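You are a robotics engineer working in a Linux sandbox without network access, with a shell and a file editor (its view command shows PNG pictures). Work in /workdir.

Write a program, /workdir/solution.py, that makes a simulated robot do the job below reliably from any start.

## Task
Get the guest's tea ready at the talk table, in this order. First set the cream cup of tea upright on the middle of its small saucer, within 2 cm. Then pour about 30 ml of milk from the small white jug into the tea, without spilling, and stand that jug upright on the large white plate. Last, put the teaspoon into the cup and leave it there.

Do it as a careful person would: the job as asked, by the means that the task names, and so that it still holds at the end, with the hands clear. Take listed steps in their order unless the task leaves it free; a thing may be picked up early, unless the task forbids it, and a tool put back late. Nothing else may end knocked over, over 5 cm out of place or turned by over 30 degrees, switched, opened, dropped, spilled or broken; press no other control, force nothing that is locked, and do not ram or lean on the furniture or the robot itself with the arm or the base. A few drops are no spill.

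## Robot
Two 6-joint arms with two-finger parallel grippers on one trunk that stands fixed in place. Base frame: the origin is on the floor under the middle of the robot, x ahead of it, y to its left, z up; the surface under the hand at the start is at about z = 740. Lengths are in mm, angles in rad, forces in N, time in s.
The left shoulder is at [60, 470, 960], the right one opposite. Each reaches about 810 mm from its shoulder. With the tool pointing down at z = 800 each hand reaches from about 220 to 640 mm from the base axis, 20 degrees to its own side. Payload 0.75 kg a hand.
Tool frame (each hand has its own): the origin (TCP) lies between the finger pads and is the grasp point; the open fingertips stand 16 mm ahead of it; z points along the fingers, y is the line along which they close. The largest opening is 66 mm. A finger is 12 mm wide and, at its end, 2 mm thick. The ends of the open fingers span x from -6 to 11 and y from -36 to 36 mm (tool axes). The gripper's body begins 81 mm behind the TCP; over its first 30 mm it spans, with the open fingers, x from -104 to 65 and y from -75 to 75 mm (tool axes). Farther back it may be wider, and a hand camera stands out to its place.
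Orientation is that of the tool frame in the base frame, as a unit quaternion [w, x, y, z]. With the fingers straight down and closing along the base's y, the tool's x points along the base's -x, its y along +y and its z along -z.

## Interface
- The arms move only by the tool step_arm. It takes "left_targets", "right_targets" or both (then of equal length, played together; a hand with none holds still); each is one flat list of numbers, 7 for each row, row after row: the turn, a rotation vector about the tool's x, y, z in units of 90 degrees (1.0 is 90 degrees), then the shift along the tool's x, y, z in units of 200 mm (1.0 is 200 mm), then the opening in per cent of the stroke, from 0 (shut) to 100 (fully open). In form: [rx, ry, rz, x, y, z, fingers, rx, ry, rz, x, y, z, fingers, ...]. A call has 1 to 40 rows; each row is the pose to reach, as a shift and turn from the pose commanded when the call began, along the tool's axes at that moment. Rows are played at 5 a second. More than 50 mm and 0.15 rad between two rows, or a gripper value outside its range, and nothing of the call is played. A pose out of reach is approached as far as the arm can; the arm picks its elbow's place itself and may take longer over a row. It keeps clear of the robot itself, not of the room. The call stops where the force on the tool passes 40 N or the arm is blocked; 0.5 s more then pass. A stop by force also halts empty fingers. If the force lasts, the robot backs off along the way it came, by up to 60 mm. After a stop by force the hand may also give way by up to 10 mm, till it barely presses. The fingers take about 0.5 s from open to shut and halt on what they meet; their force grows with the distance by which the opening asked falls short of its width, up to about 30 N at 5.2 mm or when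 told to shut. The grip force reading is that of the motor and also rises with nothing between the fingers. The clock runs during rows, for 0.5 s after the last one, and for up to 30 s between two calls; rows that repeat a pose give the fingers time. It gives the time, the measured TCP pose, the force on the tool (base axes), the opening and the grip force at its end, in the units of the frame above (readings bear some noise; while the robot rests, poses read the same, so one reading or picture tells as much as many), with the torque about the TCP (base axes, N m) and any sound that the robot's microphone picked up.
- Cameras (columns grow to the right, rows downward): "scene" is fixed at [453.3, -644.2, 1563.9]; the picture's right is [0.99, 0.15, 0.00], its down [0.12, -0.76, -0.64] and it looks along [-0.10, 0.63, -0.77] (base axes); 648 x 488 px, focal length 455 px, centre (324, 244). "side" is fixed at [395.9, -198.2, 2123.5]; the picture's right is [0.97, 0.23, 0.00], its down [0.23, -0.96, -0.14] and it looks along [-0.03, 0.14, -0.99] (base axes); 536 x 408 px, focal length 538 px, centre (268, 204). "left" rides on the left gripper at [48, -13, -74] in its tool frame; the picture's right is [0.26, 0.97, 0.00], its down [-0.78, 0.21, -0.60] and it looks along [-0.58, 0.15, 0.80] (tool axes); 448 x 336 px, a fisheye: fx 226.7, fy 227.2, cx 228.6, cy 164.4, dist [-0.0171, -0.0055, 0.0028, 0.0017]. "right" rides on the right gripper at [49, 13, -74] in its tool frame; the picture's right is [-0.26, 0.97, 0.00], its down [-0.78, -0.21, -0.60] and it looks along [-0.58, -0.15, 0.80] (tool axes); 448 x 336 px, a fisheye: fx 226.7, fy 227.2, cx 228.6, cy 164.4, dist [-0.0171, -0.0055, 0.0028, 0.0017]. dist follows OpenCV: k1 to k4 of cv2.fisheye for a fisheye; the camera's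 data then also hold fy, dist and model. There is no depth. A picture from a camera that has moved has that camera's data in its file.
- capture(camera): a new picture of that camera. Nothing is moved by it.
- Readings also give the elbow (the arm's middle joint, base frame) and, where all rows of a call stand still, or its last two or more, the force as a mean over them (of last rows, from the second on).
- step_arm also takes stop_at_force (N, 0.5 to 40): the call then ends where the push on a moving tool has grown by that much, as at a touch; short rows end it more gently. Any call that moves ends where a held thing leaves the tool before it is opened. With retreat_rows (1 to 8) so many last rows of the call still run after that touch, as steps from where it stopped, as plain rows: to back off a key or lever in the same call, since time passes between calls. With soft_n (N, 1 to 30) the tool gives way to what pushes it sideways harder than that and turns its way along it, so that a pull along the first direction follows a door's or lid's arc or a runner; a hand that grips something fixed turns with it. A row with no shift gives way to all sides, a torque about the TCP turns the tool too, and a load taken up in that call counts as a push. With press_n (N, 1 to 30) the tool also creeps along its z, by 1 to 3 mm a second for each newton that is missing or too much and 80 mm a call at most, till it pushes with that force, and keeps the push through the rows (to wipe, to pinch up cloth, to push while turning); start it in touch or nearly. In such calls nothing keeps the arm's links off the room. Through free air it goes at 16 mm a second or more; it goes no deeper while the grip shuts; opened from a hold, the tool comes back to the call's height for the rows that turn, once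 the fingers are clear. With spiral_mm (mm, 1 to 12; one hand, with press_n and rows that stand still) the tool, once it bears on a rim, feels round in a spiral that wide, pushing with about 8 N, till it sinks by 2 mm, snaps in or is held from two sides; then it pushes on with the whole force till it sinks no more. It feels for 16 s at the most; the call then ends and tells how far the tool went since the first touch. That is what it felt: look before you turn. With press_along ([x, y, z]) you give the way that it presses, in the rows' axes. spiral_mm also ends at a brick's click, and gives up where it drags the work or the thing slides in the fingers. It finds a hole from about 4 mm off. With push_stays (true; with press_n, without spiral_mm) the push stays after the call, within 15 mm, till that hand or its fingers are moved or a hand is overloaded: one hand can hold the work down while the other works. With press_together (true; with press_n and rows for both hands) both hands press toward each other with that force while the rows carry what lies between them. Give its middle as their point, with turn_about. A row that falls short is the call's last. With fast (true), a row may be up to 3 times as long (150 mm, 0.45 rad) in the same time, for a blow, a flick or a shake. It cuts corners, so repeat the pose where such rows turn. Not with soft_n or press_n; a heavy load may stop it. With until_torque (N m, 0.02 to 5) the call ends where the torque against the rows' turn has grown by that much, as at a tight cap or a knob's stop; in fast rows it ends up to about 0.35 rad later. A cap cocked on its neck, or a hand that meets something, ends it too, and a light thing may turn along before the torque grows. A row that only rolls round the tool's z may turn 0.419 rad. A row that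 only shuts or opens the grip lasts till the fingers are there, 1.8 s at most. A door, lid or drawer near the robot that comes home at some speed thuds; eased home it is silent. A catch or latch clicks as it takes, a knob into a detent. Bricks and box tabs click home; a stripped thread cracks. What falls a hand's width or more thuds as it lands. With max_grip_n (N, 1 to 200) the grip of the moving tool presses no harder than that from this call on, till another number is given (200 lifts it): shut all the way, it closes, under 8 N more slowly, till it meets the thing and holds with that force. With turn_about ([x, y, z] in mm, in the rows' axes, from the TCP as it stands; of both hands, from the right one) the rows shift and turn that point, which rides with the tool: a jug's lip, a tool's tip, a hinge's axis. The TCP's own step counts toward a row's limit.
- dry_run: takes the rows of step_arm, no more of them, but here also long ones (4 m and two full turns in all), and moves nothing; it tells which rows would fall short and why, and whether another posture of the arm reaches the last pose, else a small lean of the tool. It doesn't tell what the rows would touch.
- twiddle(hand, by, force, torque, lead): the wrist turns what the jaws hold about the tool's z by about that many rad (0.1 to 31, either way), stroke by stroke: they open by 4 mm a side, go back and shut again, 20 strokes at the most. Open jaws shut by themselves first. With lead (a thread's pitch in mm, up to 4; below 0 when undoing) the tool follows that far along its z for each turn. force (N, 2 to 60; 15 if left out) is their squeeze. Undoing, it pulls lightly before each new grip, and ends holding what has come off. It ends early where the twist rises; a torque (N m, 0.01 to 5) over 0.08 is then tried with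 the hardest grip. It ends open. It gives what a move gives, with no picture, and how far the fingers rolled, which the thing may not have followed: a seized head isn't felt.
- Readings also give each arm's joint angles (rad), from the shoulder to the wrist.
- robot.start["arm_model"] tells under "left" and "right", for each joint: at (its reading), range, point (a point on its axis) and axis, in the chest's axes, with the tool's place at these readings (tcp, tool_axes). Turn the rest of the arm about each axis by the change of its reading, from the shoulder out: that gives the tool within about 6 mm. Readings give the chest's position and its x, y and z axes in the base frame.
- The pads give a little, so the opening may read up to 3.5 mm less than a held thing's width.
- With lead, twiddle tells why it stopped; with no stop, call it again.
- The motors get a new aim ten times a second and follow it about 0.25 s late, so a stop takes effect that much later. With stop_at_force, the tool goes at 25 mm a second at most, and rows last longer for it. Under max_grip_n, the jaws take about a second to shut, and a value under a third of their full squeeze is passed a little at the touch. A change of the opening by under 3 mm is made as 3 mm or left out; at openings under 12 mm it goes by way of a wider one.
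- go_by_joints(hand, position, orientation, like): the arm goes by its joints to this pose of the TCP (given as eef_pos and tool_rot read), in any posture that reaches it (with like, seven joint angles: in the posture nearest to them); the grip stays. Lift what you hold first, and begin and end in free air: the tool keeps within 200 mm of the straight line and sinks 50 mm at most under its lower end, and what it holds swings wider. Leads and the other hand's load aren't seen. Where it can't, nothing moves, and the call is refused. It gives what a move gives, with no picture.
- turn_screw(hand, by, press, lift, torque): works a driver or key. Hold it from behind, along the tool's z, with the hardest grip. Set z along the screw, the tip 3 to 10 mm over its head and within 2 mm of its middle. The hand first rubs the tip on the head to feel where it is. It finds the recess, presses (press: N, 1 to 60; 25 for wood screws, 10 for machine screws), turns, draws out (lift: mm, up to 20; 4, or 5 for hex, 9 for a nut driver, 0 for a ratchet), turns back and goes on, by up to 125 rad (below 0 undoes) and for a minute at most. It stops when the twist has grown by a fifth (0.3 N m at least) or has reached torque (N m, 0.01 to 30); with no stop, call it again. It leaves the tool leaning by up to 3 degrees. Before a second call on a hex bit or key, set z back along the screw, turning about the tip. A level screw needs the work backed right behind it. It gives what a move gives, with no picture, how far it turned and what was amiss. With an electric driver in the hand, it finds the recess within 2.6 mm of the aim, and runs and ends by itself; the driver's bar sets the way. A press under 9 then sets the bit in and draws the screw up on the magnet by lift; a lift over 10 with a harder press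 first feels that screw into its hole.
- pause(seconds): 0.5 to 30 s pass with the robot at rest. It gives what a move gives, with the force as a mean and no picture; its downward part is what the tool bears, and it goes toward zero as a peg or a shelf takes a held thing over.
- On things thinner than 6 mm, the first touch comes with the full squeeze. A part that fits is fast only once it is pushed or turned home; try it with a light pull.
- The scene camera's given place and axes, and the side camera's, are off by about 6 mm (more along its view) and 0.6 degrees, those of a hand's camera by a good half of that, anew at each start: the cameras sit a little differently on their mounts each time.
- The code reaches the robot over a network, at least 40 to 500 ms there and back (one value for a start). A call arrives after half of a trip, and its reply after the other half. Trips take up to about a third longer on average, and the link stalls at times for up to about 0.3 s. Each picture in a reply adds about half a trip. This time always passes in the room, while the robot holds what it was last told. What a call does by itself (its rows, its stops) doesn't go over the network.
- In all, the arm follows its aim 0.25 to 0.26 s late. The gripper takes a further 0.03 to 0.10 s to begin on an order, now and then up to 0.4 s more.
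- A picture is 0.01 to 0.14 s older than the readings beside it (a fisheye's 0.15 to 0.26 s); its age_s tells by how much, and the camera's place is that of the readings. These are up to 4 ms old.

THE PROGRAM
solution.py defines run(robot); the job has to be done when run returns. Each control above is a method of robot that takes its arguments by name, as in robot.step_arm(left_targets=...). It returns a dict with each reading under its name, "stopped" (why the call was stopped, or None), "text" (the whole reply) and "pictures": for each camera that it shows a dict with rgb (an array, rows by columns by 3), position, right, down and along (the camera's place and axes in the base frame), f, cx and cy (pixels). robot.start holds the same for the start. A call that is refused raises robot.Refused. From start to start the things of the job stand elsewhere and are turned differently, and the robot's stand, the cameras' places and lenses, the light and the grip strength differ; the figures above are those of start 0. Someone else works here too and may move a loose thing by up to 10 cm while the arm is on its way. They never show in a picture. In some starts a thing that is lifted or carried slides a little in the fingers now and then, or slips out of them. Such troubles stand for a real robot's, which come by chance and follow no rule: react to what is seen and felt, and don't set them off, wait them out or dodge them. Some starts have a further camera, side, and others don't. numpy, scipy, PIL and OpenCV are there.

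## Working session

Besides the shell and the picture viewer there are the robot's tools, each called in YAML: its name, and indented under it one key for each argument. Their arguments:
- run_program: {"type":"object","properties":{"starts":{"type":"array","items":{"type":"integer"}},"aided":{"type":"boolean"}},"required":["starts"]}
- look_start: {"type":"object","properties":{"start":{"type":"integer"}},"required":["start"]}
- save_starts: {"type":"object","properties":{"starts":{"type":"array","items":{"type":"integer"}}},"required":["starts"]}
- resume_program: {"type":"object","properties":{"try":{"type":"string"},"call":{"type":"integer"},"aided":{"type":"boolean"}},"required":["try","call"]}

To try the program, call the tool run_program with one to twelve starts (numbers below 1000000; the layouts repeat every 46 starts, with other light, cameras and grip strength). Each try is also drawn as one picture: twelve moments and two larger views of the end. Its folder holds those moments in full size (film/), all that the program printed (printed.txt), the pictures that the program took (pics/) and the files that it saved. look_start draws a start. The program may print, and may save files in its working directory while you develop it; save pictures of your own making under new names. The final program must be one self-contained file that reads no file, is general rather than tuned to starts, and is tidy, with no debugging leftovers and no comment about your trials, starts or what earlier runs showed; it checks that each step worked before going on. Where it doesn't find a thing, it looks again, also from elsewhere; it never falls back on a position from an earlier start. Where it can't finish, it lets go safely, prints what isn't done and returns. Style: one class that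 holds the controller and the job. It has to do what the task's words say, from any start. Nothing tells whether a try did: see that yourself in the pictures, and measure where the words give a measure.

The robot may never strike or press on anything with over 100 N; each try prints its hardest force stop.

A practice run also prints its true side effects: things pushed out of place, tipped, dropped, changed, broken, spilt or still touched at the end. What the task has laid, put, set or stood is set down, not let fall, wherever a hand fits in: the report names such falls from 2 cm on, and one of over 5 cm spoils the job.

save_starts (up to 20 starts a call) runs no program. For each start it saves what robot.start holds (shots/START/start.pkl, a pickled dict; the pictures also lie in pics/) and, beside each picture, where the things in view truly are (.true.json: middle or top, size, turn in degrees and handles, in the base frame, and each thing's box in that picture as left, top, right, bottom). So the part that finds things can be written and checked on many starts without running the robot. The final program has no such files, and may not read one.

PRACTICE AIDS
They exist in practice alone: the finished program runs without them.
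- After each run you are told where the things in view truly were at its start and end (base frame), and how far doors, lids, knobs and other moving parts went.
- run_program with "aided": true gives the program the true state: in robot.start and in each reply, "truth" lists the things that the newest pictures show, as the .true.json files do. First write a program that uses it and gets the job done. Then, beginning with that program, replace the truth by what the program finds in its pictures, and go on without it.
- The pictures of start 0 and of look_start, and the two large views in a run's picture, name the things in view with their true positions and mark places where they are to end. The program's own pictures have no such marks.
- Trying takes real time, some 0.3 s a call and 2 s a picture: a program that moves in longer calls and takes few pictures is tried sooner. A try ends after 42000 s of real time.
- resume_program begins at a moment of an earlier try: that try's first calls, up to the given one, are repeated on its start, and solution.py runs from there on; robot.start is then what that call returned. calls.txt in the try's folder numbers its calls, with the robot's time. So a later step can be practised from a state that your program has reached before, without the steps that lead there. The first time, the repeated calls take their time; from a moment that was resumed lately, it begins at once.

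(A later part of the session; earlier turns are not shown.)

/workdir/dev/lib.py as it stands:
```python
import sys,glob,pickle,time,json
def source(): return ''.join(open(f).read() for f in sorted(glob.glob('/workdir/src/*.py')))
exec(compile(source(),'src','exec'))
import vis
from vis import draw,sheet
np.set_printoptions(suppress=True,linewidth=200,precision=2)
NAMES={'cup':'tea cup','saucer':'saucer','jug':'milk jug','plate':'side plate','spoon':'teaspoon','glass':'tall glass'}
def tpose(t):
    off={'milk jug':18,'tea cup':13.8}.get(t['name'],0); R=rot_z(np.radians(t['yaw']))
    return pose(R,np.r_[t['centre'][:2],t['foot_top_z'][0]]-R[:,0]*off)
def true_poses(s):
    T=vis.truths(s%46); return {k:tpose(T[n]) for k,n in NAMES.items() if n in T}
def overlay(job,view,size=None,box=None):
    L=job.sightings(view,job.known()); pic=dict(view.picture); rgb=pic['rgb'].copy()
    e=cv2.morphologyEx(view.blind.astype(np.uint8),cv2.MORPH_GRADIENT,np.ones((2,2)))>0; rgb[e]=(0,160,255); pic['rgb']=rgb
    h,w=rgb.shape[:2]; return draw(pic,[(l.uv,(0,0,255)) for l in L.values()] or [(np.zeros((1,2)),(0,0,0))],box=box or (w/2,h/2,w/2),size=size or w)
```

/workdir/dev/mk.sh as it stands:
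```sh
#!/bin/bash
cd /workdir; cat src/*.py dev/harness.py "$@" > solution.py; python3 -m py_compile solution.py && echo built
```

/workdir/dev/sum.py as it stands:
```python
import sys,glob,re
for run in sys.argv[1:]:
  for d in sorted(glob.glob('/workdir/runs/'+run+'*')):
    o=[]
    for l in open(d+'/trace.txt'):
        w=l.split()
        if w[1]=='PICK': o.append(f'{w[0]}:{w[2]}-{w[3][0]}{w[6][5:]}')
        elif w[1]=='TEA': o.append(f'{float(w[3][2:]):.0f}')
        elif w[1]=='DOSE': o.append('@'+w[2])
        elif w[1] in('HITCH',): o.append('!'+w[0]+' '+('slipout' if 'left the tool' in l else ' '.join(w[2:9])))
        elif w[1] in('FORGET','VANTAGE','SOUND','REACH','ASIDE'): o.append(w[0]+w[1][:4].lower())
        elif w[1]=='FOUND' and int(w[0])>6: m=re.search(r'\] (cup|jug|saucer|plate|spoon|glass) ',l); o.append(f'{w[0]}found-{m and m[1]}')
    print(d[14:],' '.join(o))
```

View /workdir/dev/v.png

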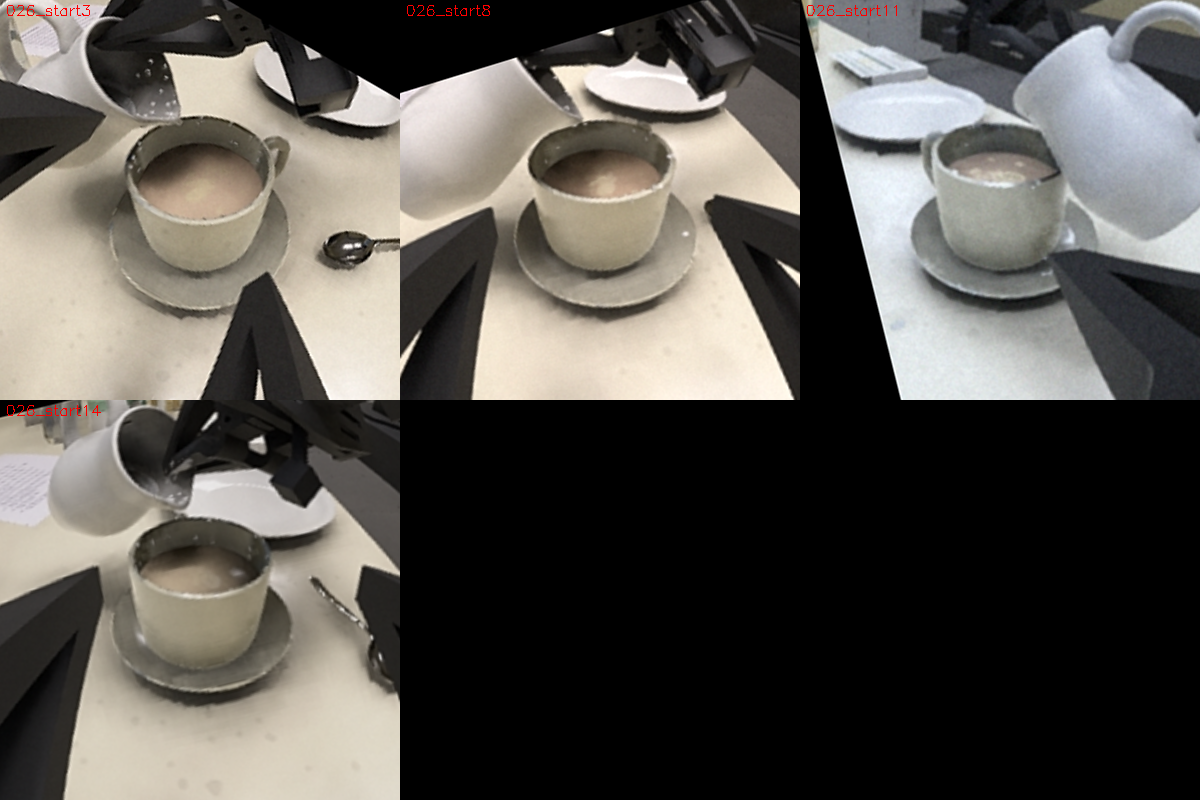

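```bash
cd /workdir && sleep 500; while pgrep -f dry.py >/dev/null; do sleep 5; done; cat /tmp/dry.txt
```

```text
0 0 cup:l60 jug:r70 watch250/25 m0.22 side45 spoon:r90 top41 q1.15 M11.8 n54 248s cpu17 
1 0 cup:l60 jug:r60 watch250/36 m0.17 side50 spoon:r90 top42 q0.93 M12.3 n61 264s cpu30 
2 0 cup:l70 jug:r70 watch250/30 m0.20 side55 spoon:l90 top53 q0.79 M12.0 n69 274s cpu16 
3 0 cup:l50 jug:r70 watch205/43 m0.22 side-105 spoon:r80 top42 q0.84 M12.0 n73 286s cpu10 
4 0 cup:l60 cup:r50 jug:r60 jug:r60 watch205/43 m0.16 side-130 spoon:l90 top47 q0.80 M12.1 n99 410s cpu33 
5 0 cup:l80 cup:r50 jug:r60 watch250/25 m0.14 side-55 spoon:r80 top62 q0.80 M12.2 n89 370s cpu26 
6 0 cup:r50 jug:r90 watch250/25 m0.23 side-65 spoon:r90 top42 q0.79 M11.7 n62 271s cpu8 
7 0 cup:l80 cup:r50 jug:r60 jug:r55 watch250/30 m-0.01 side40 spoon:r90 top42 q0.82 M12.5 n109 382s cpu183 
8 0 cup:l50 cup:r50 jug:r60 jug:r70 watch205/43 m0.23 side-105 spoon:r90 top48 q0.85 M11.8 n88 361s cpu11 
9 0 cup:l50 jug:r70 jug:l70 watch205/43 m0.23 side115 jug:r50 spoon:r70 top42 q0.85 M12.1 n92 394s cpu32 
10 0 cup:l50 jug:r70 jug:l55 watch205/36 m0.10 side120 jug:r55 spoon:r90 top35 q0.87 M12.3 n108 404s cpu30 
11 0 cup:l70 jug:r50 jug:r70 watch205/43 m0.28 side-105 spoon:l80 top50 q0.81 M12.6 n84 314s cpu79 
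12 0 cup:l60 jug:r50 jug:l70 watch250/36 m0.24 side120 jug:r50 spoon:l90 top42 q0.63 M11.9 n98 397s cpu9 
13 0 cup:l50 jug:r50 watch170/36 m0.06 side-110 spoon:l80 top41 q1.00 M12.4 n58 272s cpu24 
14 0 cup:r50 jug:r70 watch250/36 m0.28 side-135 spoon:r90 top43 q1.02 M11.6 n51 229s cpu8 
15 0 cup:l50 jug:r50 jug:l50 watch205/43 m0.04 side140 jug:r70 spoon:l80 top50 q0.80 M12.4 n106 411s cpu24 
16 0 cup:l50 jug:r60 watch205/30 m0.12 side80 spoon:l80 top38 q0.87 M12.0 n67 276s cpu13 
17 0 cup:l80 cup:r50 jug:r70 watch250/30 m0.26 side-55 spoon:r70 top47 q0.90 M11.8 n73 321s cpu21 
18 0 cup:l50 jug:r60 jug:r50 watch205/43 m0.33 side-125 spoon:r90 top50 q0.92 M12.5 n73 290s cpu68 
19 0 cup:l80 jug:r80 jug:l55 watch250/43 m0.20 side-70 jug:r60 spoon:l80 top42 q0.90 M11.8 n87 340s cpu48 
20 0 cup:l60 jug:r60 watch250/25 m0.13 side45 spoon:l90 top51 q0.97 M12.2 n70 273s cpu19 
21 0 cup:l50 jug:r60 watch250/43 m0.32 side-115 spoon:r80 top42 q0.96 M12.2 n52 221s cpu6 
22 0 cup:l50 jug:r70 jug:l55 watch205/36 m0.11 side120 jug:r55 spoon:l90 top52 q0.81 M12.2 n113 441s cpu31 
23 0 cup:l60 jug:r70 watch205/43 m0.28 side-110 spoon:l90 top48 q0.88 M11.7 n60 242s cpu5 
24 0 cup:l70 jug:r50 jug:l60 watch250/30 m0.37 side135 jug:r55 spoon:l90 top42 q0.74 M11.6 n99 391s cpu24 
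25 0 cup:l60 jug:r80 watch205/36 m0.29 side-110 spoon:r80 top41 q1.08 M11.5 n52 234s cpu8 
26 0 cup:l50 jug:r50 watch170/36 m0.05 side-120 spoon:l80 top47 q1.16 M12.3 n56 271s cpu32 
27 0 cup:l60 jug:r50 watch250/36 m0.06 side50 spoon:l90 top42 q0.96 M12.4 n62 283s cpu17 
28 0 cup:l50 jug:r70 watch205/43 m0.24 side-105 spoon:r76 top42 q0.84 M11.9 n70 293s cpu8 
29 0 cup:l50 jug:r80 watch250/43 m0.30 side-125 spoon:r90 top42 q1.02 M11.9 n59 268s cpu5 
30 0 cup:r50 jug:r80 watch205/36 m0.31 side-110 spoon:r90 top48 q1.10 M11.7 n52 232s cpu6 
31 0 cup:l60 jug:r55 jug:l70 watch250/30 m0.21 side55 jug:r50 spoon:r80 top42 q0.96 M12.0 n83 371s cpu25 
32 0 cup:l50 jug:r80 watch250/30 m0.27 side-50 spoon:r80 top42 q0.75 M11.7 n68 290s cpu20 
33 0 cup:l60 jug:r70 watch205/43 m0.31 side-105 spoon:l90 top41 q0.82 M11.7 n65 258s cpu5 
34 0 cup:l50 jug:r55 watch250/36 m0.09 side50 spoon:l80 top42 q0.94 M12.4 n67 277s cpu43 
35 0 cup:l50 jug:r60 watch205/43 m0.15 side-110 spoon:l90 top44 q1.09 M12.0 n52 235s cpu7 
```

```bash
cd /workdir && dev/mk.sh && rm -rf old/src_027 && cp -r src old/src_027 && free -m
```

```text
built
               total        used        free      shared  buff/cache   available
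Mem:            3987         355        3592          13         266        3631
Swap:              0           0           0
```

run_program:
  starts: [2,13,5,6,10,26]
  aided: true

```text
start 2: the program ran to its end; ended at 820 s after 387 calls; force stops 0; side effects: spilled 7 ml or g; something was spilt; picture: runs/027_start2/film.png
truly, at the start (base frame, mm): tea cup middle [538.0, 163.0, 777.0], turned -90.0 degrees; saucer middle [442.0, 17.0, 751.0], turned -8.0 degrees; milk jug middle [573.0, -169.0, 790.0], turned 154.0 degrees; side plate middle [381.0, -258.0, 750.0], turned 0.0 degrees; teaspoon middle [286.0, -3.0, 747.0], turned -75.0 degrees; dove colour leaf middle [486.0, 338.0, 742.0], turned to 0.0 degrees (shut 0.0, open 360.0); mist colour leaf middle [500.0, 328.0, 742.0], turned to 0.0 degrees (shut 0.0, open 360.0); paper colour leaf middle [474.0, 351.0, 743.0], turned to 0.0 degrees (shut 0.0, open 360.0); salt colour leaf middle [516.0, 323.0, 742.0], turned to 0.0 degrees (shut 0.0, open 360.0); cool whites fan deck cover middle [467.0, 368.0, 743.0], turned to 0.0 degrees (shut 0.0, open 360.0); mixed whites fan deck cover middle [357.0, 415.0, 747.0], turned to 0.0 degrees (shut 0.0, open 360.0); salt colour leaf middle [357.0, 414.0, 747.0], turned to 0.0 degrees (shut 0.0, open 360.0); snow colour leaf middle [357.0, 414.0, 746.0], turned to 0.0 degrees (shut 0.0, open 360.0); chalk colour leaf middle [357.0, 414.0, 744.0], turned to 0.0 degrees (shut 0.0, open 360.0); cool whites fan deck middle [467.0, 368.0, 743.0], turned -165.0 degrees; almond colour leaf middle [357.0, 414.0, 743.0], turned to 0.0 degrees (shut 0.0, open 360.0)
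truly, at the end (base frame, mm): tea cup middle [443.0, -2.0, 782.0], turned -105.0 degrees; saucer middle [442.0, 17.0, 751.0], turned -8.0 degrees; milk jug middle [393.0, -246.0, 796.0], turned 46.0 degrees; side plate middle [381.0, -258.0, 750.0], turned 0.0 degrees; teaspoon middle [475.0, 5.0, 807.0], turned 167.0 degrees; flyer middle [323.0, -563.0, 760.0], its own corners [[272.0, -457.0, 760.0], [269.0, -667.0, 760.0], [374.0, -669.0, 760.0], [377.0, -459.0, 760.0]], 100% lying open; flyer middle [335.0, -566.0, 760.0], its own corners [[280.0, -462.0, 760.0], [285.0, -672.0, 760.0], [390.0, -670.0, 760.0], [385.0, -460.0, 760.0]], 100% lying open; banded flyer bundle middle [317.0, -562.0, 750.0], turned -90.0 degrees; paint pot lid middle [511.0, -681.0, 969.0], turned -96.0 degrees; paint pot lid middle [463.0, -757.0, 969.0], turned -110.0 degrees; linen colour leaf middle [329.0, 543.0, 742.0], turned to -0.0 degrees (shut 0.0, open 360.0); oat milk colour leaf middle [322.0, 526.0, 741.0], turned to -0.0 degrees (shut 0.0, open 360.0); paint pot middle [511.0, -681.0, 937.0], turned -96.0 degrees; butter colour leaf middle [342.0, 558.0, 742.0], turned to -0.0 degrees (shut 0.0, open 360.0); ivory colour leaf middle [320.0, 507.0, 741.0], turned to -0.0 degrees (shut 0.0, open 360.0); paint pot middle [463.0, -757.0, 937.0], turned -110.0 degrees
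truly, parts that move: dove colour leaf turns from 0 (shut) to 360 (open) degrees: 0 at the start, 0 to 0 on the way, 0 at the end; mist colour leaf turns from 0 (shut) to 360 (open) degrees: 0 at the start, 0 to 0 on the way, 0 at the end; paper colour leaf turns from 0 (shut) to 360 (open) degrees: 0 at the start, 0 to 0 on the way, 0 at the end; salt colour leaf turns from 0 (shut) to 360 (open) degrees: 0 at the start, 0 to 0 on the way, 0 at the end; cool whites fan deck cover turns from 0 (shut) to 360 (open) degrees: 0 at the start, 0 to 0 on the way, 0 at the end; mixed whites fan deck cover turns from 0 (shut) to 360 (open) degrees: 0 at the start, 0 to 0 on the way, 0 at the end; salt colour leaf turns from 0 (shut) to 360 (open) degrees: 0 at the start, 0 to 0 on the way, 0 at the end; snow colour leaf turns from 0 (shut) to 360 (open) degrees: 0 at the start, 0 to 0 on the way, 0 at the end
HITCH 40 the left arm stopped: stopped in row 5 (left hand): the held thing left the tool; the commanded pose is now the measured one
HITCH 173 the jug slid in the fingers
poured 29.4 real 2250s cpu 144s

start 13: the program ran to its end; ended at 943 s after 444 calls; force stops 0; side effects: spilled 4 ml or g; something was spilt; picture: runs/027_start13/film.png
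truly, at the start (base frame, mm): tea cup middle [553.0, 195.0, 777.0], turned -90.0 degrees; saucer middle [552.0, 21.0, 751.0], turned 54.0 degrees; milk jug middle [617.0, -278.0, 790.0], turned -78.0 degrees; side plate middle [416.0, -237.0, 750.0], turned 154.0 degrees; teaspoon middle [353.0, 141.0, 747.0], turned 112.0 degrees; dove colour leaf middle [536.0, 388.0, 742.0], turned to 0.0 degrees (shut 0.0, open 360.0); mist colour leaf middle [550.0, 378.0, 742.0], turned to 0.0 degrees (shut 0.0, open 360.0); paper colour leaf middle [525.0, 401.0, 743.0], turned to 0.0 degrees (shut 0.0, open 360.0); salt colour leaf middle [566.0, 373.0, 742.0], turned to 0.0 degrees (shut 0.0, open 360.0); cool whites fan deck cover middle [517.0, 418.0, 743.0], turned to 0.0 degrees (shut 0.0, open 360.0); cool whites fan deck middle [517.0, 418.0, 743.0], turned -165.0 degrees; mixed whites fan deck cover middle [407.0, 465.0, 747.0], turned to 0.0 degrees (shut 0.0, open 360.0); salt colour leaf middle [407.0, 464.0, 747.0], turned to 0.0 degrees (shut 0.0, open 360.0); snow colour leaf middle [407.0, 464.0, 746.0], turned to 0.0 degrees (shut 0.0, open 360.0); chalk colour leaf middle [407.0, 464.0, 744.0], turned to 0.0 degrees (shut 0.0, open 360.0); almond colour leaf middle [407.0, 464.0, 743.0], turned to 0.0 degrees (shut 0.0, open 360.0)
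truly, at the end (base frame, mm): tea cup middle [546.0, 9.0, 782.0], turned -120.0 degrees; saucer middle [552.0, 21.0, 751.0], turned 54.0 degrees; milk jug middle [412.0, -249.0, 796.0], turned -104.0 degrees; side plate middle [416.0, -237.0, 750.0], turned 154.0 degrees; teaspoon middle [581.0, 13.0, 806.0], turned 165.0 degrees; flyer middle [373.0, -513.0, 760.0], its own corners [[322.0, -407.0, 760.0], [319.0, -617.0, 760.0], [424.0, -619.0, 760.0], [427.0, -409.0, 760.0]], 100% lying open; paint pot lid middle [513.0, -707.0, 969.0], turned -110.0 degrees; flyer middle [385.0, -516.0, 760.0], its own corners [[330.0, -412.0, 760.0], [335.0, -622.0, 760.0], [440.0, -620.0, 760.0], [435.0, -410.0, 760.0]], 100% lying open; banded flyer bundle middle [367.0, -512.0, 750.0], turned -90.0 degrees; ivory colour leaf middle [370.0, 557.0, 741.0], turned to -0.0 degrees (shut 0.0, open 360.0); oat milk colour leaf middle [372.0, 576.0, 741.0], turned to -0.0 degrees (shut 0.0, open 360.0); paint pot middle [513.0, -707.0, 937.0], turned -110.0 degrees; linen colour leaf middle [379.0, 593.0, 742.0], turned to -0.0 degrees (shut 0.0, open 360.0); paint pot lid middle [561.0, -631.0, 969.0], turned -96.0 degrees; butter colour leaf middle [392.0, 608.0, 742.0], turned to -0.0 degrees (shut 0.0, open 360.0); paint pot lid middle [490.0, -743.0, 889.0], turned -98.0 degrees
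truly, parts that move: dove colour leaf turns from 0 (shut) to 360 (open) degrees: 0 at the start, 0 to 0 on the way, 0 at the end; mist colour leaf turns from 0 (shut) to 360 (open) degrees: 0 at the start, 0 to 0 on the way, 0 at the end; paper colour leaf turns from 0 (shut) to 360 (open) degrees: 0 at the start, 0 to 0 on the way, 0 at the end; salt colour leaf turns from 0 (shut) to 360 (open) degrees: 0 at the start, 0 to 0 on the way, 0 at the end; cool whites fan deck cover turns from 0 (shut) to 360 (open) degrees: 0 at the start, 0 to 0 on the way, 0 at the end; mixed whites fan deck cover turns from 0 (shut) to 360 (open) degrees: 0 at the start, 0 to 0 on the way, 0 at the end; salt colour leaf turns from 0 (shut) to 360 (open) degrees: 0 at the start, 0 to 0 on the way, 0 at the end; snow colour leaf turns from 0 (shut) to 360 (open) degrees: 0 at the start, 0 to 0 on the way, 0 at the end
HITCH 33 the left arm stopped: stopped in row 20 (left hand): the held thing left the tool; the commanded pose is now the measured one
HITCH 65 the left arm stopped: stopped in row 11 (left hand): the held thing left the tool; the commanded pose is now the measured one
poured 27.9 real 2470s cpu 224s

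start 5: the program ran to its end; ended at 103 s after 37 calls; force stops 14, the hardest at 40 N; side effects: cup is still touched; picture: runs/027_start5/film.png
truly, at the start (base frame, mm): tea cup middle [382.0, 139.0, 777.0], turned -90.0 degrees; saucer middle [549.0, -27.0, 751.0], turned 80.0 degrees; milk jug middle [622.0, -188.0, 790.0], turned 109.0 degrees; side plate middle [404.0, -262.0, 750.0], turned -160.0 degrees; teaspoon middle [349.0, -40.0, 747.0], turned -121.0 degrees; mixed whites fan deck cover middle [407.0, 415.0, 747.0], turned to 0.0 degrees (shut 0.0, open 360.0); salt colour leaf middle [407.0, 415.0, 747.0], turned to 0.0 degrees (shut 0.0, open 360.0); snow colour leaf middle [407.0, 415.0, 746.0], turned to 0.0 degrees (shut 0.0, open 360.0); almond colour leaf middle [407.0, 415.0, 743.0], turned to 0.0 degrees (shut 0.0, open 360.0); oat milk colour leaf middle [407.0, 415.0, 742.0], turned to 0.0 degrees (shut 0.0, open 360.0); mixed whites fan deck middle [407.0, 415.0, 745.0], turned -180.0 degrees; paper colour leaf middle [524.0, 351.0, 743.0], turned to 0.0 degrees (shut 0.0, open 360.0); dove colour leaf middle [536.0, 338.0, 742.0], turned to 0.0 degrees (shut 0.0, open 360.0); cool whites fan deck cover middle [517.0, 368.0, 743.0], turned to 0.0 degrees (shut 0.0, open 360.0)
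truly, at the end (base frame, mm): tea cup middle [363.0, 130.0, 779.0], turned -92.0 degrees; saucer middle [549.0, -27.0, 751.0], turned 80.0 degrees; milk jug middle [622.0, -188.0, 790.0], turned 109.0 degrees; side plate middle [404.0, -262.0, 750.0], turned -160.0 degrees; teaspoon middle [349.0, -40.0, 747.0], turned -121.0 degrees; salt colour leaf middle [407.0, 415.0, 747.0], turned to 0.0 degrees (shut 0.0, open 360.0); mixed whites fan deck cover middle [407.0, 415.0, 747.0], turned to 0.0 degrees (shut 0.0, open 360.0); snow colour leaf middle [407.0, 415.0, 746.0], turned to 0.0 degrees (shut 0.0, open 360.0); almond colour leaf middle [407.0, 415.0, 743.0], turned to 0.0 degrees (shut 0.0, open 360.0); oat milk colour leaf middle [407.0, 415.0, 742.0], turned to 0.0 degrees (shut 0.0, open 360.0); mixed whites fan deck middle [407.0, 415.0, 745.0], turned -180.0 degrees; dove colour leaf middle [536.0, 338.0, 742.0], turned to 0.0 degrees (shut 0.0, open 360.0); paper colour leaf middle [524.0, 351.0, 743.0], turned to 0.0 degrees (shut 0.0, open 360.0); mist colour leaf middle [550.0, 328.0, 742.0], turned to 0.0 degrees (shut 0.0, open 360.0); cool whites fan deck cover middle [517.0, 368.0, 743.0], turned to 0.0 degrees (shut 0.0, open 360.0); cool whites fan deck middle [517.0, 368.0, 743.0], turned -165.0 degrees
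truly, parts that move: mixed whites fan deck cover turns from 0 (shut) to 360 (open) degrees: 0 at the start, 0 to 0 on the way, 0 at the end; salt colour leaf turns from 0 (shut) to 360 (open) degrees: 0 at the start, 0 to 0 on the way, 0 at the end; snow colour leaf turns from 0 (shut) to 360 (open) degrees: 0 at the start, 0 to 0 on the way, 0 at the end; almond colour leaf turns from 0 (shut) to 360 (open) degrees: 0 at the start, 0 to 0 on the way, 0 at the end; oat milk colour leaf turns from 0 (shut) to 360 (open) degrees: 0 at the start, 0 to 0 on the way, 0 at the end; paper colour leaf turns from 0 (shut) to 360 (open) degrees: 0 at the start, 0 to 0 on the way, 0 at the end; dove colour leaf turns from 0 (shut) to 360 (open) degrees: 0 at the start, 0 to 0 on the way, 0 at the end; cool whites fan deck cover turns from 0 (shut) to 360 (open) degrees: 0 at the start, 0 to 0 on the way, 0 at the end
HITCH 25 the right arm stopped: stopped in row 2 (right hand): the force on the tool passed its limit at 40 N (the readings are from after the stop); the commanded pose is now the measured one
HITCH 32 the right arm stopped: stopped in row 4 (right hand): the force on the tool passed its limit at 40 N (the readings are from after the stop); the commanded pose is now the measured one
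Not done, as the right arm stopped: stopped in row 5 (right hand): the force on the tool passed its limit at 40 N (the readings are from after the stop); the commanded pose is now the measured one: set the cup on its saucer; pour 30 ml of milk into the tea; stand the jug on the plate; put the spoon into the cup; leave all in its place.
poured 0.0 real 213s cpu 40s

start 6: the program ran to its end; ended at 626 s after 261 calls; force stops 0; side effects: none; picture: runs/027_start6/film.png
truly, at the start (base frame, mm): tea cup middle [316.0, 108.0, 777.0], turned -90.0 degrees; saucer middle [517.0, -113.0, 751.0], turned -172.0 degrees; milk jug middle [592.0, -344.0, 790.0], turned 137.0 degrees; side plate middle [351.0, -342.0, 750.0], turned 125.0 degrees; teaspoon middle [342.0, -133.0, 747.0], turned -169.0 degrees; mixed whites fan deck cover middle [357.0, 365.0, 747.0], turned to 0.0 degrees (shut 0.0, open 360.0); salt colour leaf middle [357.0, 364.0, 747.0], turned to 0.0 degrees (shut 0.0, open 360.0); snow colour leaf middle [357.0, 364.0, 746.0], turned to 0.0 degrees (shut 0.0, open 360.0); chalk colour leaf middle [357.0, 364.0, 744.0], turned to 0.0 degrees (shut 0.0, open 360.0); almond colour leaf middle [357.0, 364.0, 743.0], turned to 0.0 degrees (shut 0.0, open 360.0); oat milk colour leaf middle [357.0, 364.0, 742.0], turned to 0.0 degrees (shut 0.0, open 360.0); mixed whites fan deck middle [357.0, 365.0, 745.0], turned 180.0 degrees; dove colour leaf middle [486.0, 288.0, 742.0], turned to 0.0 degrees (shut 0.0, open 360.0); paper colour leaf middle [474.0, 301.0, 743.0], turned to 0.0 degrees (shut 0.0, open 360.0); mist colour leaf middle [500.0, 278.0, 742.0], turned to 0.0 degrees (shut 0.0, open 360.0); cool whites fan deck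 cover middle [467.0, 318.0, 743.0], turned to 0.0 degrees (shut 0.0, open 360.0)
truly, at the end (base frame, mm): tea cup middle [516.0, -125.0, 782.0], turned -105.0 degrees; saucer middle [517.0, -113.0, 751.0], turned -172.0 degrees; milk jug middle [370.0, -335.0, 796.0], turned 16.0 degrees; side plate middle [351.0, -342.0, 750.0], turned 125.0 degrees; teaspoon middle [550.0, -113.0, 807.0], turned 179.0 degrees; flyer middle [323.0, -613.0, 760.0], its own corners [[272.0, -507.0, 760.0], [269.0, -717.0, 760.0], [374.0, -719.0, 760.0], [377.0, -509.0, 760.0]], 100% lying open; flyer middle [335.0, -616.0, 760.0], its own corners [[280.0, -512.0, 760.0], [285.0, -722.0, 760.0], [390.0, -720.0, 760.0], [385.0, -510.0, 760.0]], 100% lying open; banded flyer bundle middle [317.0, -612.0, 750.0], turned -90.0 degrees; linen colour leaf middle [329.0, 493.0, 742.0], turned to -0.0 degrees (shut 0.0, open 360.0); butter colour leaf middle [342.0, 508.0, 742.0], turned to -0.0 degrees (shut 0.0, open 360.0); oat milk colour leaf middle [322.0, 476.0, 741.0], turned to -0.0 degrees (shut 0.0, open 360.0); almond colour leaf middle [361.0, 519.0, 742.0], turned to -0.0 degrees (shut 0.0, open 360.0); ivory colour leaf middle [320.0, 457.0, 741.0], turned to -0.0 degrees (shut 0.0, open 360.0); paint pot lid middle [511.0, -731.0, 969.0], turned -96.0 degrees; shell colour leaf middle [383.0, 523.0, 742.0], turned to -0.0 degrees (shut 0.0, open 360.0); pearl colour leaf middle [406.0, 518.0, 743.0], turned to 0.0 degrees (shut 0.0, open 360.0)
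truly, parts that move: mixed whites fan deck cover turns from 0 (shut) to 360 (open) degrees: 0 at the start, 0 to 0 on the way, 0 at the end; salt colour leaf turns from 0 (shut) to 360 (open) degrees: 0 at the start, 0 to 0 on the way, 0 at the end; snow colour leaf turns from 0 (shut) to 360 (open) degrees: 0 at the start, 0 to 0 on the way, -0 at the end; chalk colour leaf turns from 0 (shut) to 360 (open) degrees: 0 at the start, 0 to 0 on the way, 0 at the end; almond colour leaf turns from 0 (shut) to 360 (open) degrees: 0 at the start, 0 to 0 on the way, -0 at the end; oat milk colour leaf turns from 0 (shut) to 360 (open) degrees: 0 at the start, 0 to 0 on the way, -0 at the end; dove colour leaf turns from 0 (shut) to 360 (open) degrees: 0 at the start, 0 to 0 on the way, 0 at the end; paper colour leaf turns from 0 (shut) to 360 (open) degrees: 0 at the start, 0 to 0 on the way, 0 at the end
poured 29.2 real 2032s cpu 92s

start 10: the program ran to its end; ended at 927 s after 454 calls; force stops 0; side effects: none; picture: runs/027_start10/film.png
truly, at the start (base frame, mm): tea cup middle [324.0, 176.0, 777.0], turned -90.0 degrees; saucer middle [573.0, 25.0, 751.0], turned 10.0 degrees; milk jug middle [514.0, -312.0, 790.0], turned -90.0 degrees; side plate middle [340.0, -283.0, 750.0], turned 164.0 degrees; teaspoon middle [325.0, -60.0, 747.0], turned 104.0 degrees; dove colour leaf middle [486.0, 338.0, 742.0], turned to 0.0 degrees (shut 0.0, open 360.0); mist colour leaf middle [500.0, 328.0, 742.0], turned to 0.0 degrees (shut 0.0, open 360.0); paper colour leaf middle [474.0, 351.0, 743.0], turned to 0.0 degrees (shut 0.0, open 360.0); salt colour leaf middle [516.0, 323.0, 742.0], turned to 0.0 degrees (shut 0.0, open 360.0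); cool whites fan deck cover middle [467.0, 368.0, 743.0], turned to 0.0 degrees (shut 0.0, open 360.0); cool whites fan deck middle [467.0, 368.0, 743.0], turned -165.0 degrees; salt colour leaf middle [357.0, 414.0, 747.0], turned to 0.0 degrees (shut 0.0, open 360.0); mixed whites fan deck cover middle [357.0, 415.0, 747.0], turned to 0.0 degrees (shut 0.0, open 360.0); snow colour leaf middle [357.0, 414.0, 746.0], turned to 0.0 degrees (shut 0.0, open 360.0); chalk colour leaf middle [357.0, 414.0, 744.0], turned to 0.0 degrees (shut 0.0, open 360.0); cloud colour leaf middle [534.0, 322.0, 741.0], turned to 0.0 degrees (shut 0.0, open 360.0)
truly, at the end (base frame, mm): tea cup middle [566.0, 36.0, 782.0], turned 119.0 degrees; saucer middle [573.0, 25.0, 751.0], turned 10.0 degrees; milk jug middle [337.0, -298.0, 796.0], turned -104.0 degrees; side plate middle [340.0, -283.0, 750.0], turned 164.0 degrees; teaspoon middle [596.0, 38.0, 805.0], turned -150.0 degrees; flyer middle [323.0, -563.0, 760.0], its own corners [[272.0, -457.0, 760.0], [269.0, -667.0, 760.0], [374.0, -669.0, 760.0], [377.0, -459.0, 760.0]], 100% lying open; flyer middle [335.0, -566.0, 760.0], its own corners [[280.0, -462.0, 760.0], [285.0, -672.0, 760.0], [390.0, -670.0, 760.0], [385.0, -460.0, 760.0]], 100% lying open; banded flyer bundle middle [317.0, -562.0, 750.0], turned -90.0 degrees; paint pot lid middle [511.0, -681.0, 969.0], turned -96.0 degrees; linen colour leaf middle [329.0, 543.0, 742.0], turned to -0.0 degrees (shut 0.0, open 360.0); oat milk colour leaf middle [322.0, 526.0, 741.0], turned to -0.0 degrees (shut 0.0, open 360.0); paint pot lid middle [463.0, -757.0, 969.0], turned -110.0 degrees; butter colour leaf middle [342.0, 558.0, 742.0], turned to -0.0 degrees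 (shut 0.0, open 360.0); ivory colour leaf middle [320.0, 507.0, 741.0], turned to -0.0 degrees (shut 0.0, open 360.0); almond colour leaf middle [361.0, 569.0, 742.0], turned to -0.0 degrees (shut 0.0, open 360.0); paint pot middle [511.0, -681.0, 937.0], turned -96.0 degrees
truly, parts that move: dove colour leaf turns from 0 (shut) to 360 (open) degrees: 0 at the start, 0 to 0 on the way, 0 at the end; mist colour leaf turns from 0 (shut) to 360 (open) degrees: 0 at the start, 0 to 0 on the way, 0 at the end; paper colour leaf turns from 0 (shut) to 360 (open) degrees: 0 at the start, 0 to 0 on the way, 0 at the end; salt colour leaf turns from 0 (shut) to 360 (open) degrees: 0 at the start, 0 to 0 on the way, 0 at the end; cool whites fan deck cover turns from 0 (shut) to 360 (open) degrees: 0 at the start, 0 to 0 on the way, 0 at the end; salt colour leaf turns from 0 (shut) to 360 (open) degrees: 0 at the start, 0 to 0 on the way, 0 at the end; mixed whites fan deck cover turns from 0 (shut) to 360 (open) degrees: 0 at the start, 0 to 0 on the way, 0 at the end; snow colour leaf turns from 0 (shut) to 360 (open) degrees: 0 at the start, 0 to 0 on the way, -0 at the end
poured 31.8 real 2235s cpu 176s

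start 26: the program ran to its end; ended at 1004 s after 413 calls; force stops 4, the hardest at 40 N; side effects: none; picture: runs/027_start26/film.png
truly, at the start (base frame, mm): tea cup middle [330.0, 141.0, 777.0], turned -90.0 degrees; saucer middle [553.0, 19.0, 751.0], turned -140.0 degrees; milk jug middle [588.0, -243.0, 790.0], turned -5.0 degrees; side plate middle [348.0, -284.0, 750.0], turned 123.0 degrees; teaspoon middle [292.0, -51.0, 747.0], turned -98.0 degrees; dove colour leaf middle [486.0, 338.0, 742.0], turned to 0.0 degrees (shut 0.0, open 360.0); mist colour leaf middle [500.0, 328.0, 742.0], turned to 0.0 degrees (shut 0.0, open 360.0); paper colour leaf middle [474.0, 351.0, 743.0], turned to 0.0 degrees (shut 0.0, open 360.0); salt colour leaf middle [516.0, 323.0, 742.0], turned to 0.0 degrees (shut 0.0, open 360.0); cool whites fan deck cover middle [467.0, 368.0, 743.0], turned to 0.0 degrees (shut 0.0, open 360.0); cloud colour leaf middle [533.0, 322.0, 741.0], turned to 0.0 degrees (shut 0.0, open 360.0); cool whites fan deck middle [467.0, 368.0, 743.0], turned -165.0 degrees; salt colour leaf middle [357.0, 415.0, 747.0], turned to 0.0 degrees (shut 0.0, open 360.0); mixed whites fan deck cover middle [357.0, 415.0, 747.0], turned to 0.0 degrees (shut 0.0, open 360.0); snow colour leaf middle [357.0, 415.0, 746.0], turned to 0.0 degrees (shut 0.0, open 360.0); frost colour leaf middle [357.0, 416.0, 746.0], turned to 0.0 degrees (shut 0.0, open 360.0)
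truly, at the end (base frame, mm): tea cup middle [568.0, 20.0, 782.0], turned 0.0 degrees; saucer middle [553.0, 19.0, 751.0], turned -140.0 degrees; milk jug middle [364.0, -293.0, 796.0], turned -41.0 degrees; side plate middle [348.0, -284.0, 750.0], turned 123.0 degrees; teaspoon middle [583.0, 9.0, 807.0], turned 154.0 degrees; flyer middle [323.0, -563.0, 760.0], its own corners [[272.0, -457.0, 760.0], [269.0, -667.0, 760.0], [374.0, -669.0, 760.0], [377.0, -459.0, 760.0]], 100% lying open; flyer middle [335.0, -566.0, 760.0], its own corners [[280.0, -462.0, 760.0], [285.0, -672.0, 760.0], [390.0, -670.0, 760.0], [385.0, -460.0, 760.0]], 100% lying open; banded flyer bundle middle [317.0, -562.0, 750.0], turned -89.0 degrees; paint pot lid middle [511.0, -681.0, 969.0], turned -96.0 degrees; paint pot lid middle [463.0, -757.0, 969.0], turned -110.0 degrees; linen colour leaf middle [329.0, 543.0, 742.0], turned to -0.0 degrees (shut 0.0, open 360.0); oat milk colour leaf middle [322.0, 526.0, 741.0], turned to -0.0 degrees (shut 0.0, open 360.0); ivory colour leaf middle [320.0, 507.0, 741.0], turned to -0.0 degrees (shut 0.0, open 360.0); butter colour leaf middle [342.0, 558.0, 742.0], turned to -0.0 degrees (shut 0.0, open 360.0); paint pot middle [511.0, -681.0, 937.0], turned -96.0 degrees; almond colour leaf middle [361.0, 569.0, 742.0], turned to -0.0 degrees (shut 0.0, open 360.0)
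truly, parts that move: dove colour leaf turns from 0 (shut) to 360 (open) degrees: 0 at the start, 0 to 0 on the way, 0 at the end; mist colour leaf turns from 0 (shut) to 360 (open) degrees: 0 at the start, 0 to 0 on the way, 0 at the end; paper colour leaf turns from 0 (shut) to 360 (open) degrees: 0 at the start, 0 to 0 on the way, 0 at the end; salt colour leaf turns from 0 (shut) to 360 (open) degrees: 0 at the start, 0 to 0 on the way, 0 at the end; cool whites fan deck cover turns from 0 (shut) to 360 (open) degrees: 0 at the start, 0 to 0 on the way, 0 at the end; cloud colour leaf turns from 0 (shut) to 360 (open) degrees: 0 at the start, 0 to 0 on the way, 0 at the end; salt colour leaf turns from 0 (shut) to 360 (open) degrees: 0 at the start, 0 to 0 on the way, 0 at the end; mixed whites fan deck cover turns from 0 (shut) to 360 (open) degrees: 0 at the start, 0 to 0 on the way, 0 at the end
HITCH 163 the left arm stopped: stopped in row 4 (left hand): the force on the tool passed its limit at 40 N (the readings are from after the stop); the commanded pose is now the measured one
HITCH 166 the left arm stopped: stopped in row 4 (left hand): the force on the tool passed its limit at 40 N (the readings are from after the stop); the commanded pose is now the measured one
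HITCH 169 the left arm stopped: stopped in row 5 (left hand): the force on the tool passed its limit at 40 N (the readings are from after the stop); the commanded pose is now the measured one
HITCH 173 the left arm stopped: stopped in row 3 (left hand): the force on the tool passed its limit at 40 N (the readings are from after the stop); the commanded pose is now the measured one
poured 27.5 real 2189s cpu 165s
```

```bash
cd /workdir && export OMP_NUM_THREADS=1 && python3 dev/sum.py 027 | cut -c1-260
```

```text
027_start10 4:cup-l50 102:jug-r80 168:jug-l55 0 -2 -3 -4 19 25 32 326:jug-r55 394:spoon-r90 454found-spoon
027_start13 6:cup-l50 !32 slipout 39:cup-l50 !64 slipout 73:cup-l50 132vant 138:jug-r60 199:jug-l55 233found-cup 0 1 4 23 28 328:jug-r70 384:spoon-l80 444found-spoon
027_start2 4:cup-l70 !39 slipout 49:cup-l70 101:jug-r50 0 !172 the jug slid in the fingers 176found-cup 194:jug-r70 0 -1 15 23 29 326:spoon-l90
027_start26 4:cup-l50 66:jug-r70 131:jug-l55 161found-spoon !162 the left arm stopped: stopped in row !165 the left arm stopped: stopped in row !168 the left arm stopped: stopped in row !172 the left arm stopped: stopped in row 0 -0 4 22 28 248found-spoon 281:
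027_start5 4:cup-r45 !24 the right arm stopped: stopped in row !31 the right arm stopped: stopped in row
027_start6 4:cup-r50 66:jug-r90 0 3 4 20 29 213:spoon-r90
```

```bash
cd /workdir && cut -c1-200 runs/027_start5/trace.txt; cat dev/moves.py
```

```text
0 FOUND ['scene'] [0.81] plate [ 403.8 -270.6  750. ] y-13 t0.0 | d[-0.2 -8.6  0. ] y-160 t0
0 FOUND ['scene'] [0.81] cup [378.7 130.3 776.5] y-90 t0.0 | d[-3.3 -8.7 -0.5] y-90 t0
0 FOUND ['scene'] [0.53] saucer [547.2 -33.6 750. ] y-8 t0.0 | d[-1.8 -6.6 -1. ] y80 t0
0 FOUND ['scene'] [0.78] jug [ 621.4 -193.   790. ] y110 t0.0 | d[-0.6 -5.   0. ] y109 t0
0 FOUND ['scene', 'side', 'left', 'right'] [0.86, 0.59, 0.0, 0.32] glass [ 746.  -138.9  750. ] y-4 t0.0
0 FOUND ['scene', 'side', 'left', 'right'] [0.59, 0.43, 0.68, 0.79] spoon [347.7 -46.8 747. ] y-120 t0.0 | d[-1.3 -6.8  0. ] y-121 t0
4 scene survey cup85 sau47 jug76 pla78 spo57 gla86 | cup [378.9 133.5 776.5] y-89 t0.0 | d[-3.1 -5.5 -0.5] y-90 t0 
4 PICK cup right sector-100 az-180 pitch45 xz-0.7 risk20
8 right confirm cup63 | cup [378.9 135.8 776.5] y-90 t0.0 | d[-3.1 -3.2 -0.5] y-90 t0 w66.1
16 right confirm cup47 | cup [378.7 135.9 776.5] y-90 t0.0 | d[-3.3 -3.1 -0.5] y-90 t0 w31.9
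19 right pick cup45 | cup [378.9 136.  776.5] y-90 t0.0 | d[-3.1 -3.  -0.5] y-90 t0 w31.9
24 STOP stopped in row 2 (right hand): the force on the tool passed its limit at 40 N (the readings are from after the stop); the commanded pose is now the measured one
24 HITCH the right arm stopped: stopped in row 2 (right hand): the force on the tool passed its limit at 40 N (the readings are from after the stop); the commanded pose is now the measured one
25 STOP stopped in row 6 (right hand): the force on the tool passed its limit at 40 N (the readings are from after the stop); the commanded pose is now the measured one
26 STOP stopped in row 4 (right hand): the force on the tool passed its limit at 40 N (the readings are from after the stop); the commanded pose is now the measured one
27 STOP stopped in row 4 (right hand): the force on the tool passed its limit at 40 N (the readings are from after the stop); the commanded pose is now the measured one
28 STOP stopped in row 4 (right hand): the force on the tool passed its limit at 40 N (the readings are from after the stop); the commanded pose is now the measured one
29 STOP stopped in row 4 (right hand): the force on the tool passed its limit at 40 N (the readings are from after the stop); the commanded pose is now the measured one
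30 STOP stopped in row 5 (right hand): the force on the tool passed its limit at 40 N (the readings are from after the stop); the commanded pose is now the measured one
31 STOP stopped in row 4 (right hand): the force on the tool passed its limit at 40 N (the readings are from after the stop); the commanded pose is now the measured one
31 HITCH the right arm stopped: stopped in row 4 (right hand): the force on the tool passed its limit at 40 N (the readings are from after the stop); the commanded pose is now the measured one
32 STOP stopped in row 5 (right hand): the force on the tool passed its limit at 40 N (the readings are from after the stop); the commanded pose is now the measured one
33 STOP stopped in row 6 (right hand): the force on the tool passed its limit at 40 N (the readings are from after the stop); the commanded pose is now the measured one
34 STOP stopped in row 4 (right hand): the force on the tool passed its limit at 40 N (the readings are from after the stop); the commanded pose is now the measured one
35 STOP stopped in row 4 (right hand): the force on the tool passed its limit at 40 N (the readings are from after the stop); the commanded pose is now the measured one
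36 STOP stopped in row 6 (right hand): the force on the tool passed its limit at 40 N (the readings are from after the stop); the commanded pose is now the measured one
37 STOP stopped in row 5 (right hand): the force on the tool passed its limit at 40 N (the readings are from after the stop); the commanded pose is now the measured one
from lib import *
L=pickle.load(open(glob.glob('/workdir/runs/'+sys.argv[1]+'*')[0]+'/log.pkl','rb')); h=sys.argv[2]; a,b=int(sys.argv[3]),int(sys.argv[4])
def rp(r): w,x,y,z=r[h+'_tool_rot']; return pose(Rotation.from_quat([x,y,z,w]).as_matrix(),r[h+'_eef_pos'])
M=inverse(rp(L[0]['r']))@stated_pose(L[0]['r']['pictures'][h]); cmd=None
for i,e in enumerate(L):
    r=e['r']; A=e['args']
    if e['call']=='go_by_joints' and A['hand']==h: w,x,y,z=A['orientation']; cmd=pose(Rotation.from_quat([x,y,z,w]).as_matrix(),A['position'])
    if h+'_targets' in A: row=np.array(A[h+'_targets'][-7:]); cmd=cmd@pose(rot(row[:3]*np.pi/2),row[3:6]*200)
    if not a<=i<=b: continue
    if e['call']=='capture':
        if A['camera']==h: T=stated_pose(r['pictures'][h])@inverse(M); print(i,'pic',r.get('time_s'),T[:3,3],(solve_arm(h,T)-solve_arm(h,cmd))/DEG)
    elif h+'_eef_pos' in r: print(i,e['call'][:4],len(A.get(h+'_targets',[]))//7,r['time_s'],r[h+'_eef_pos'],(np.delete(r[h+'_joint angles'],2)-solve_arm(h,cmd))/DEG,r[h+'_contact_force'],r[h+'_grip_width'])
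```

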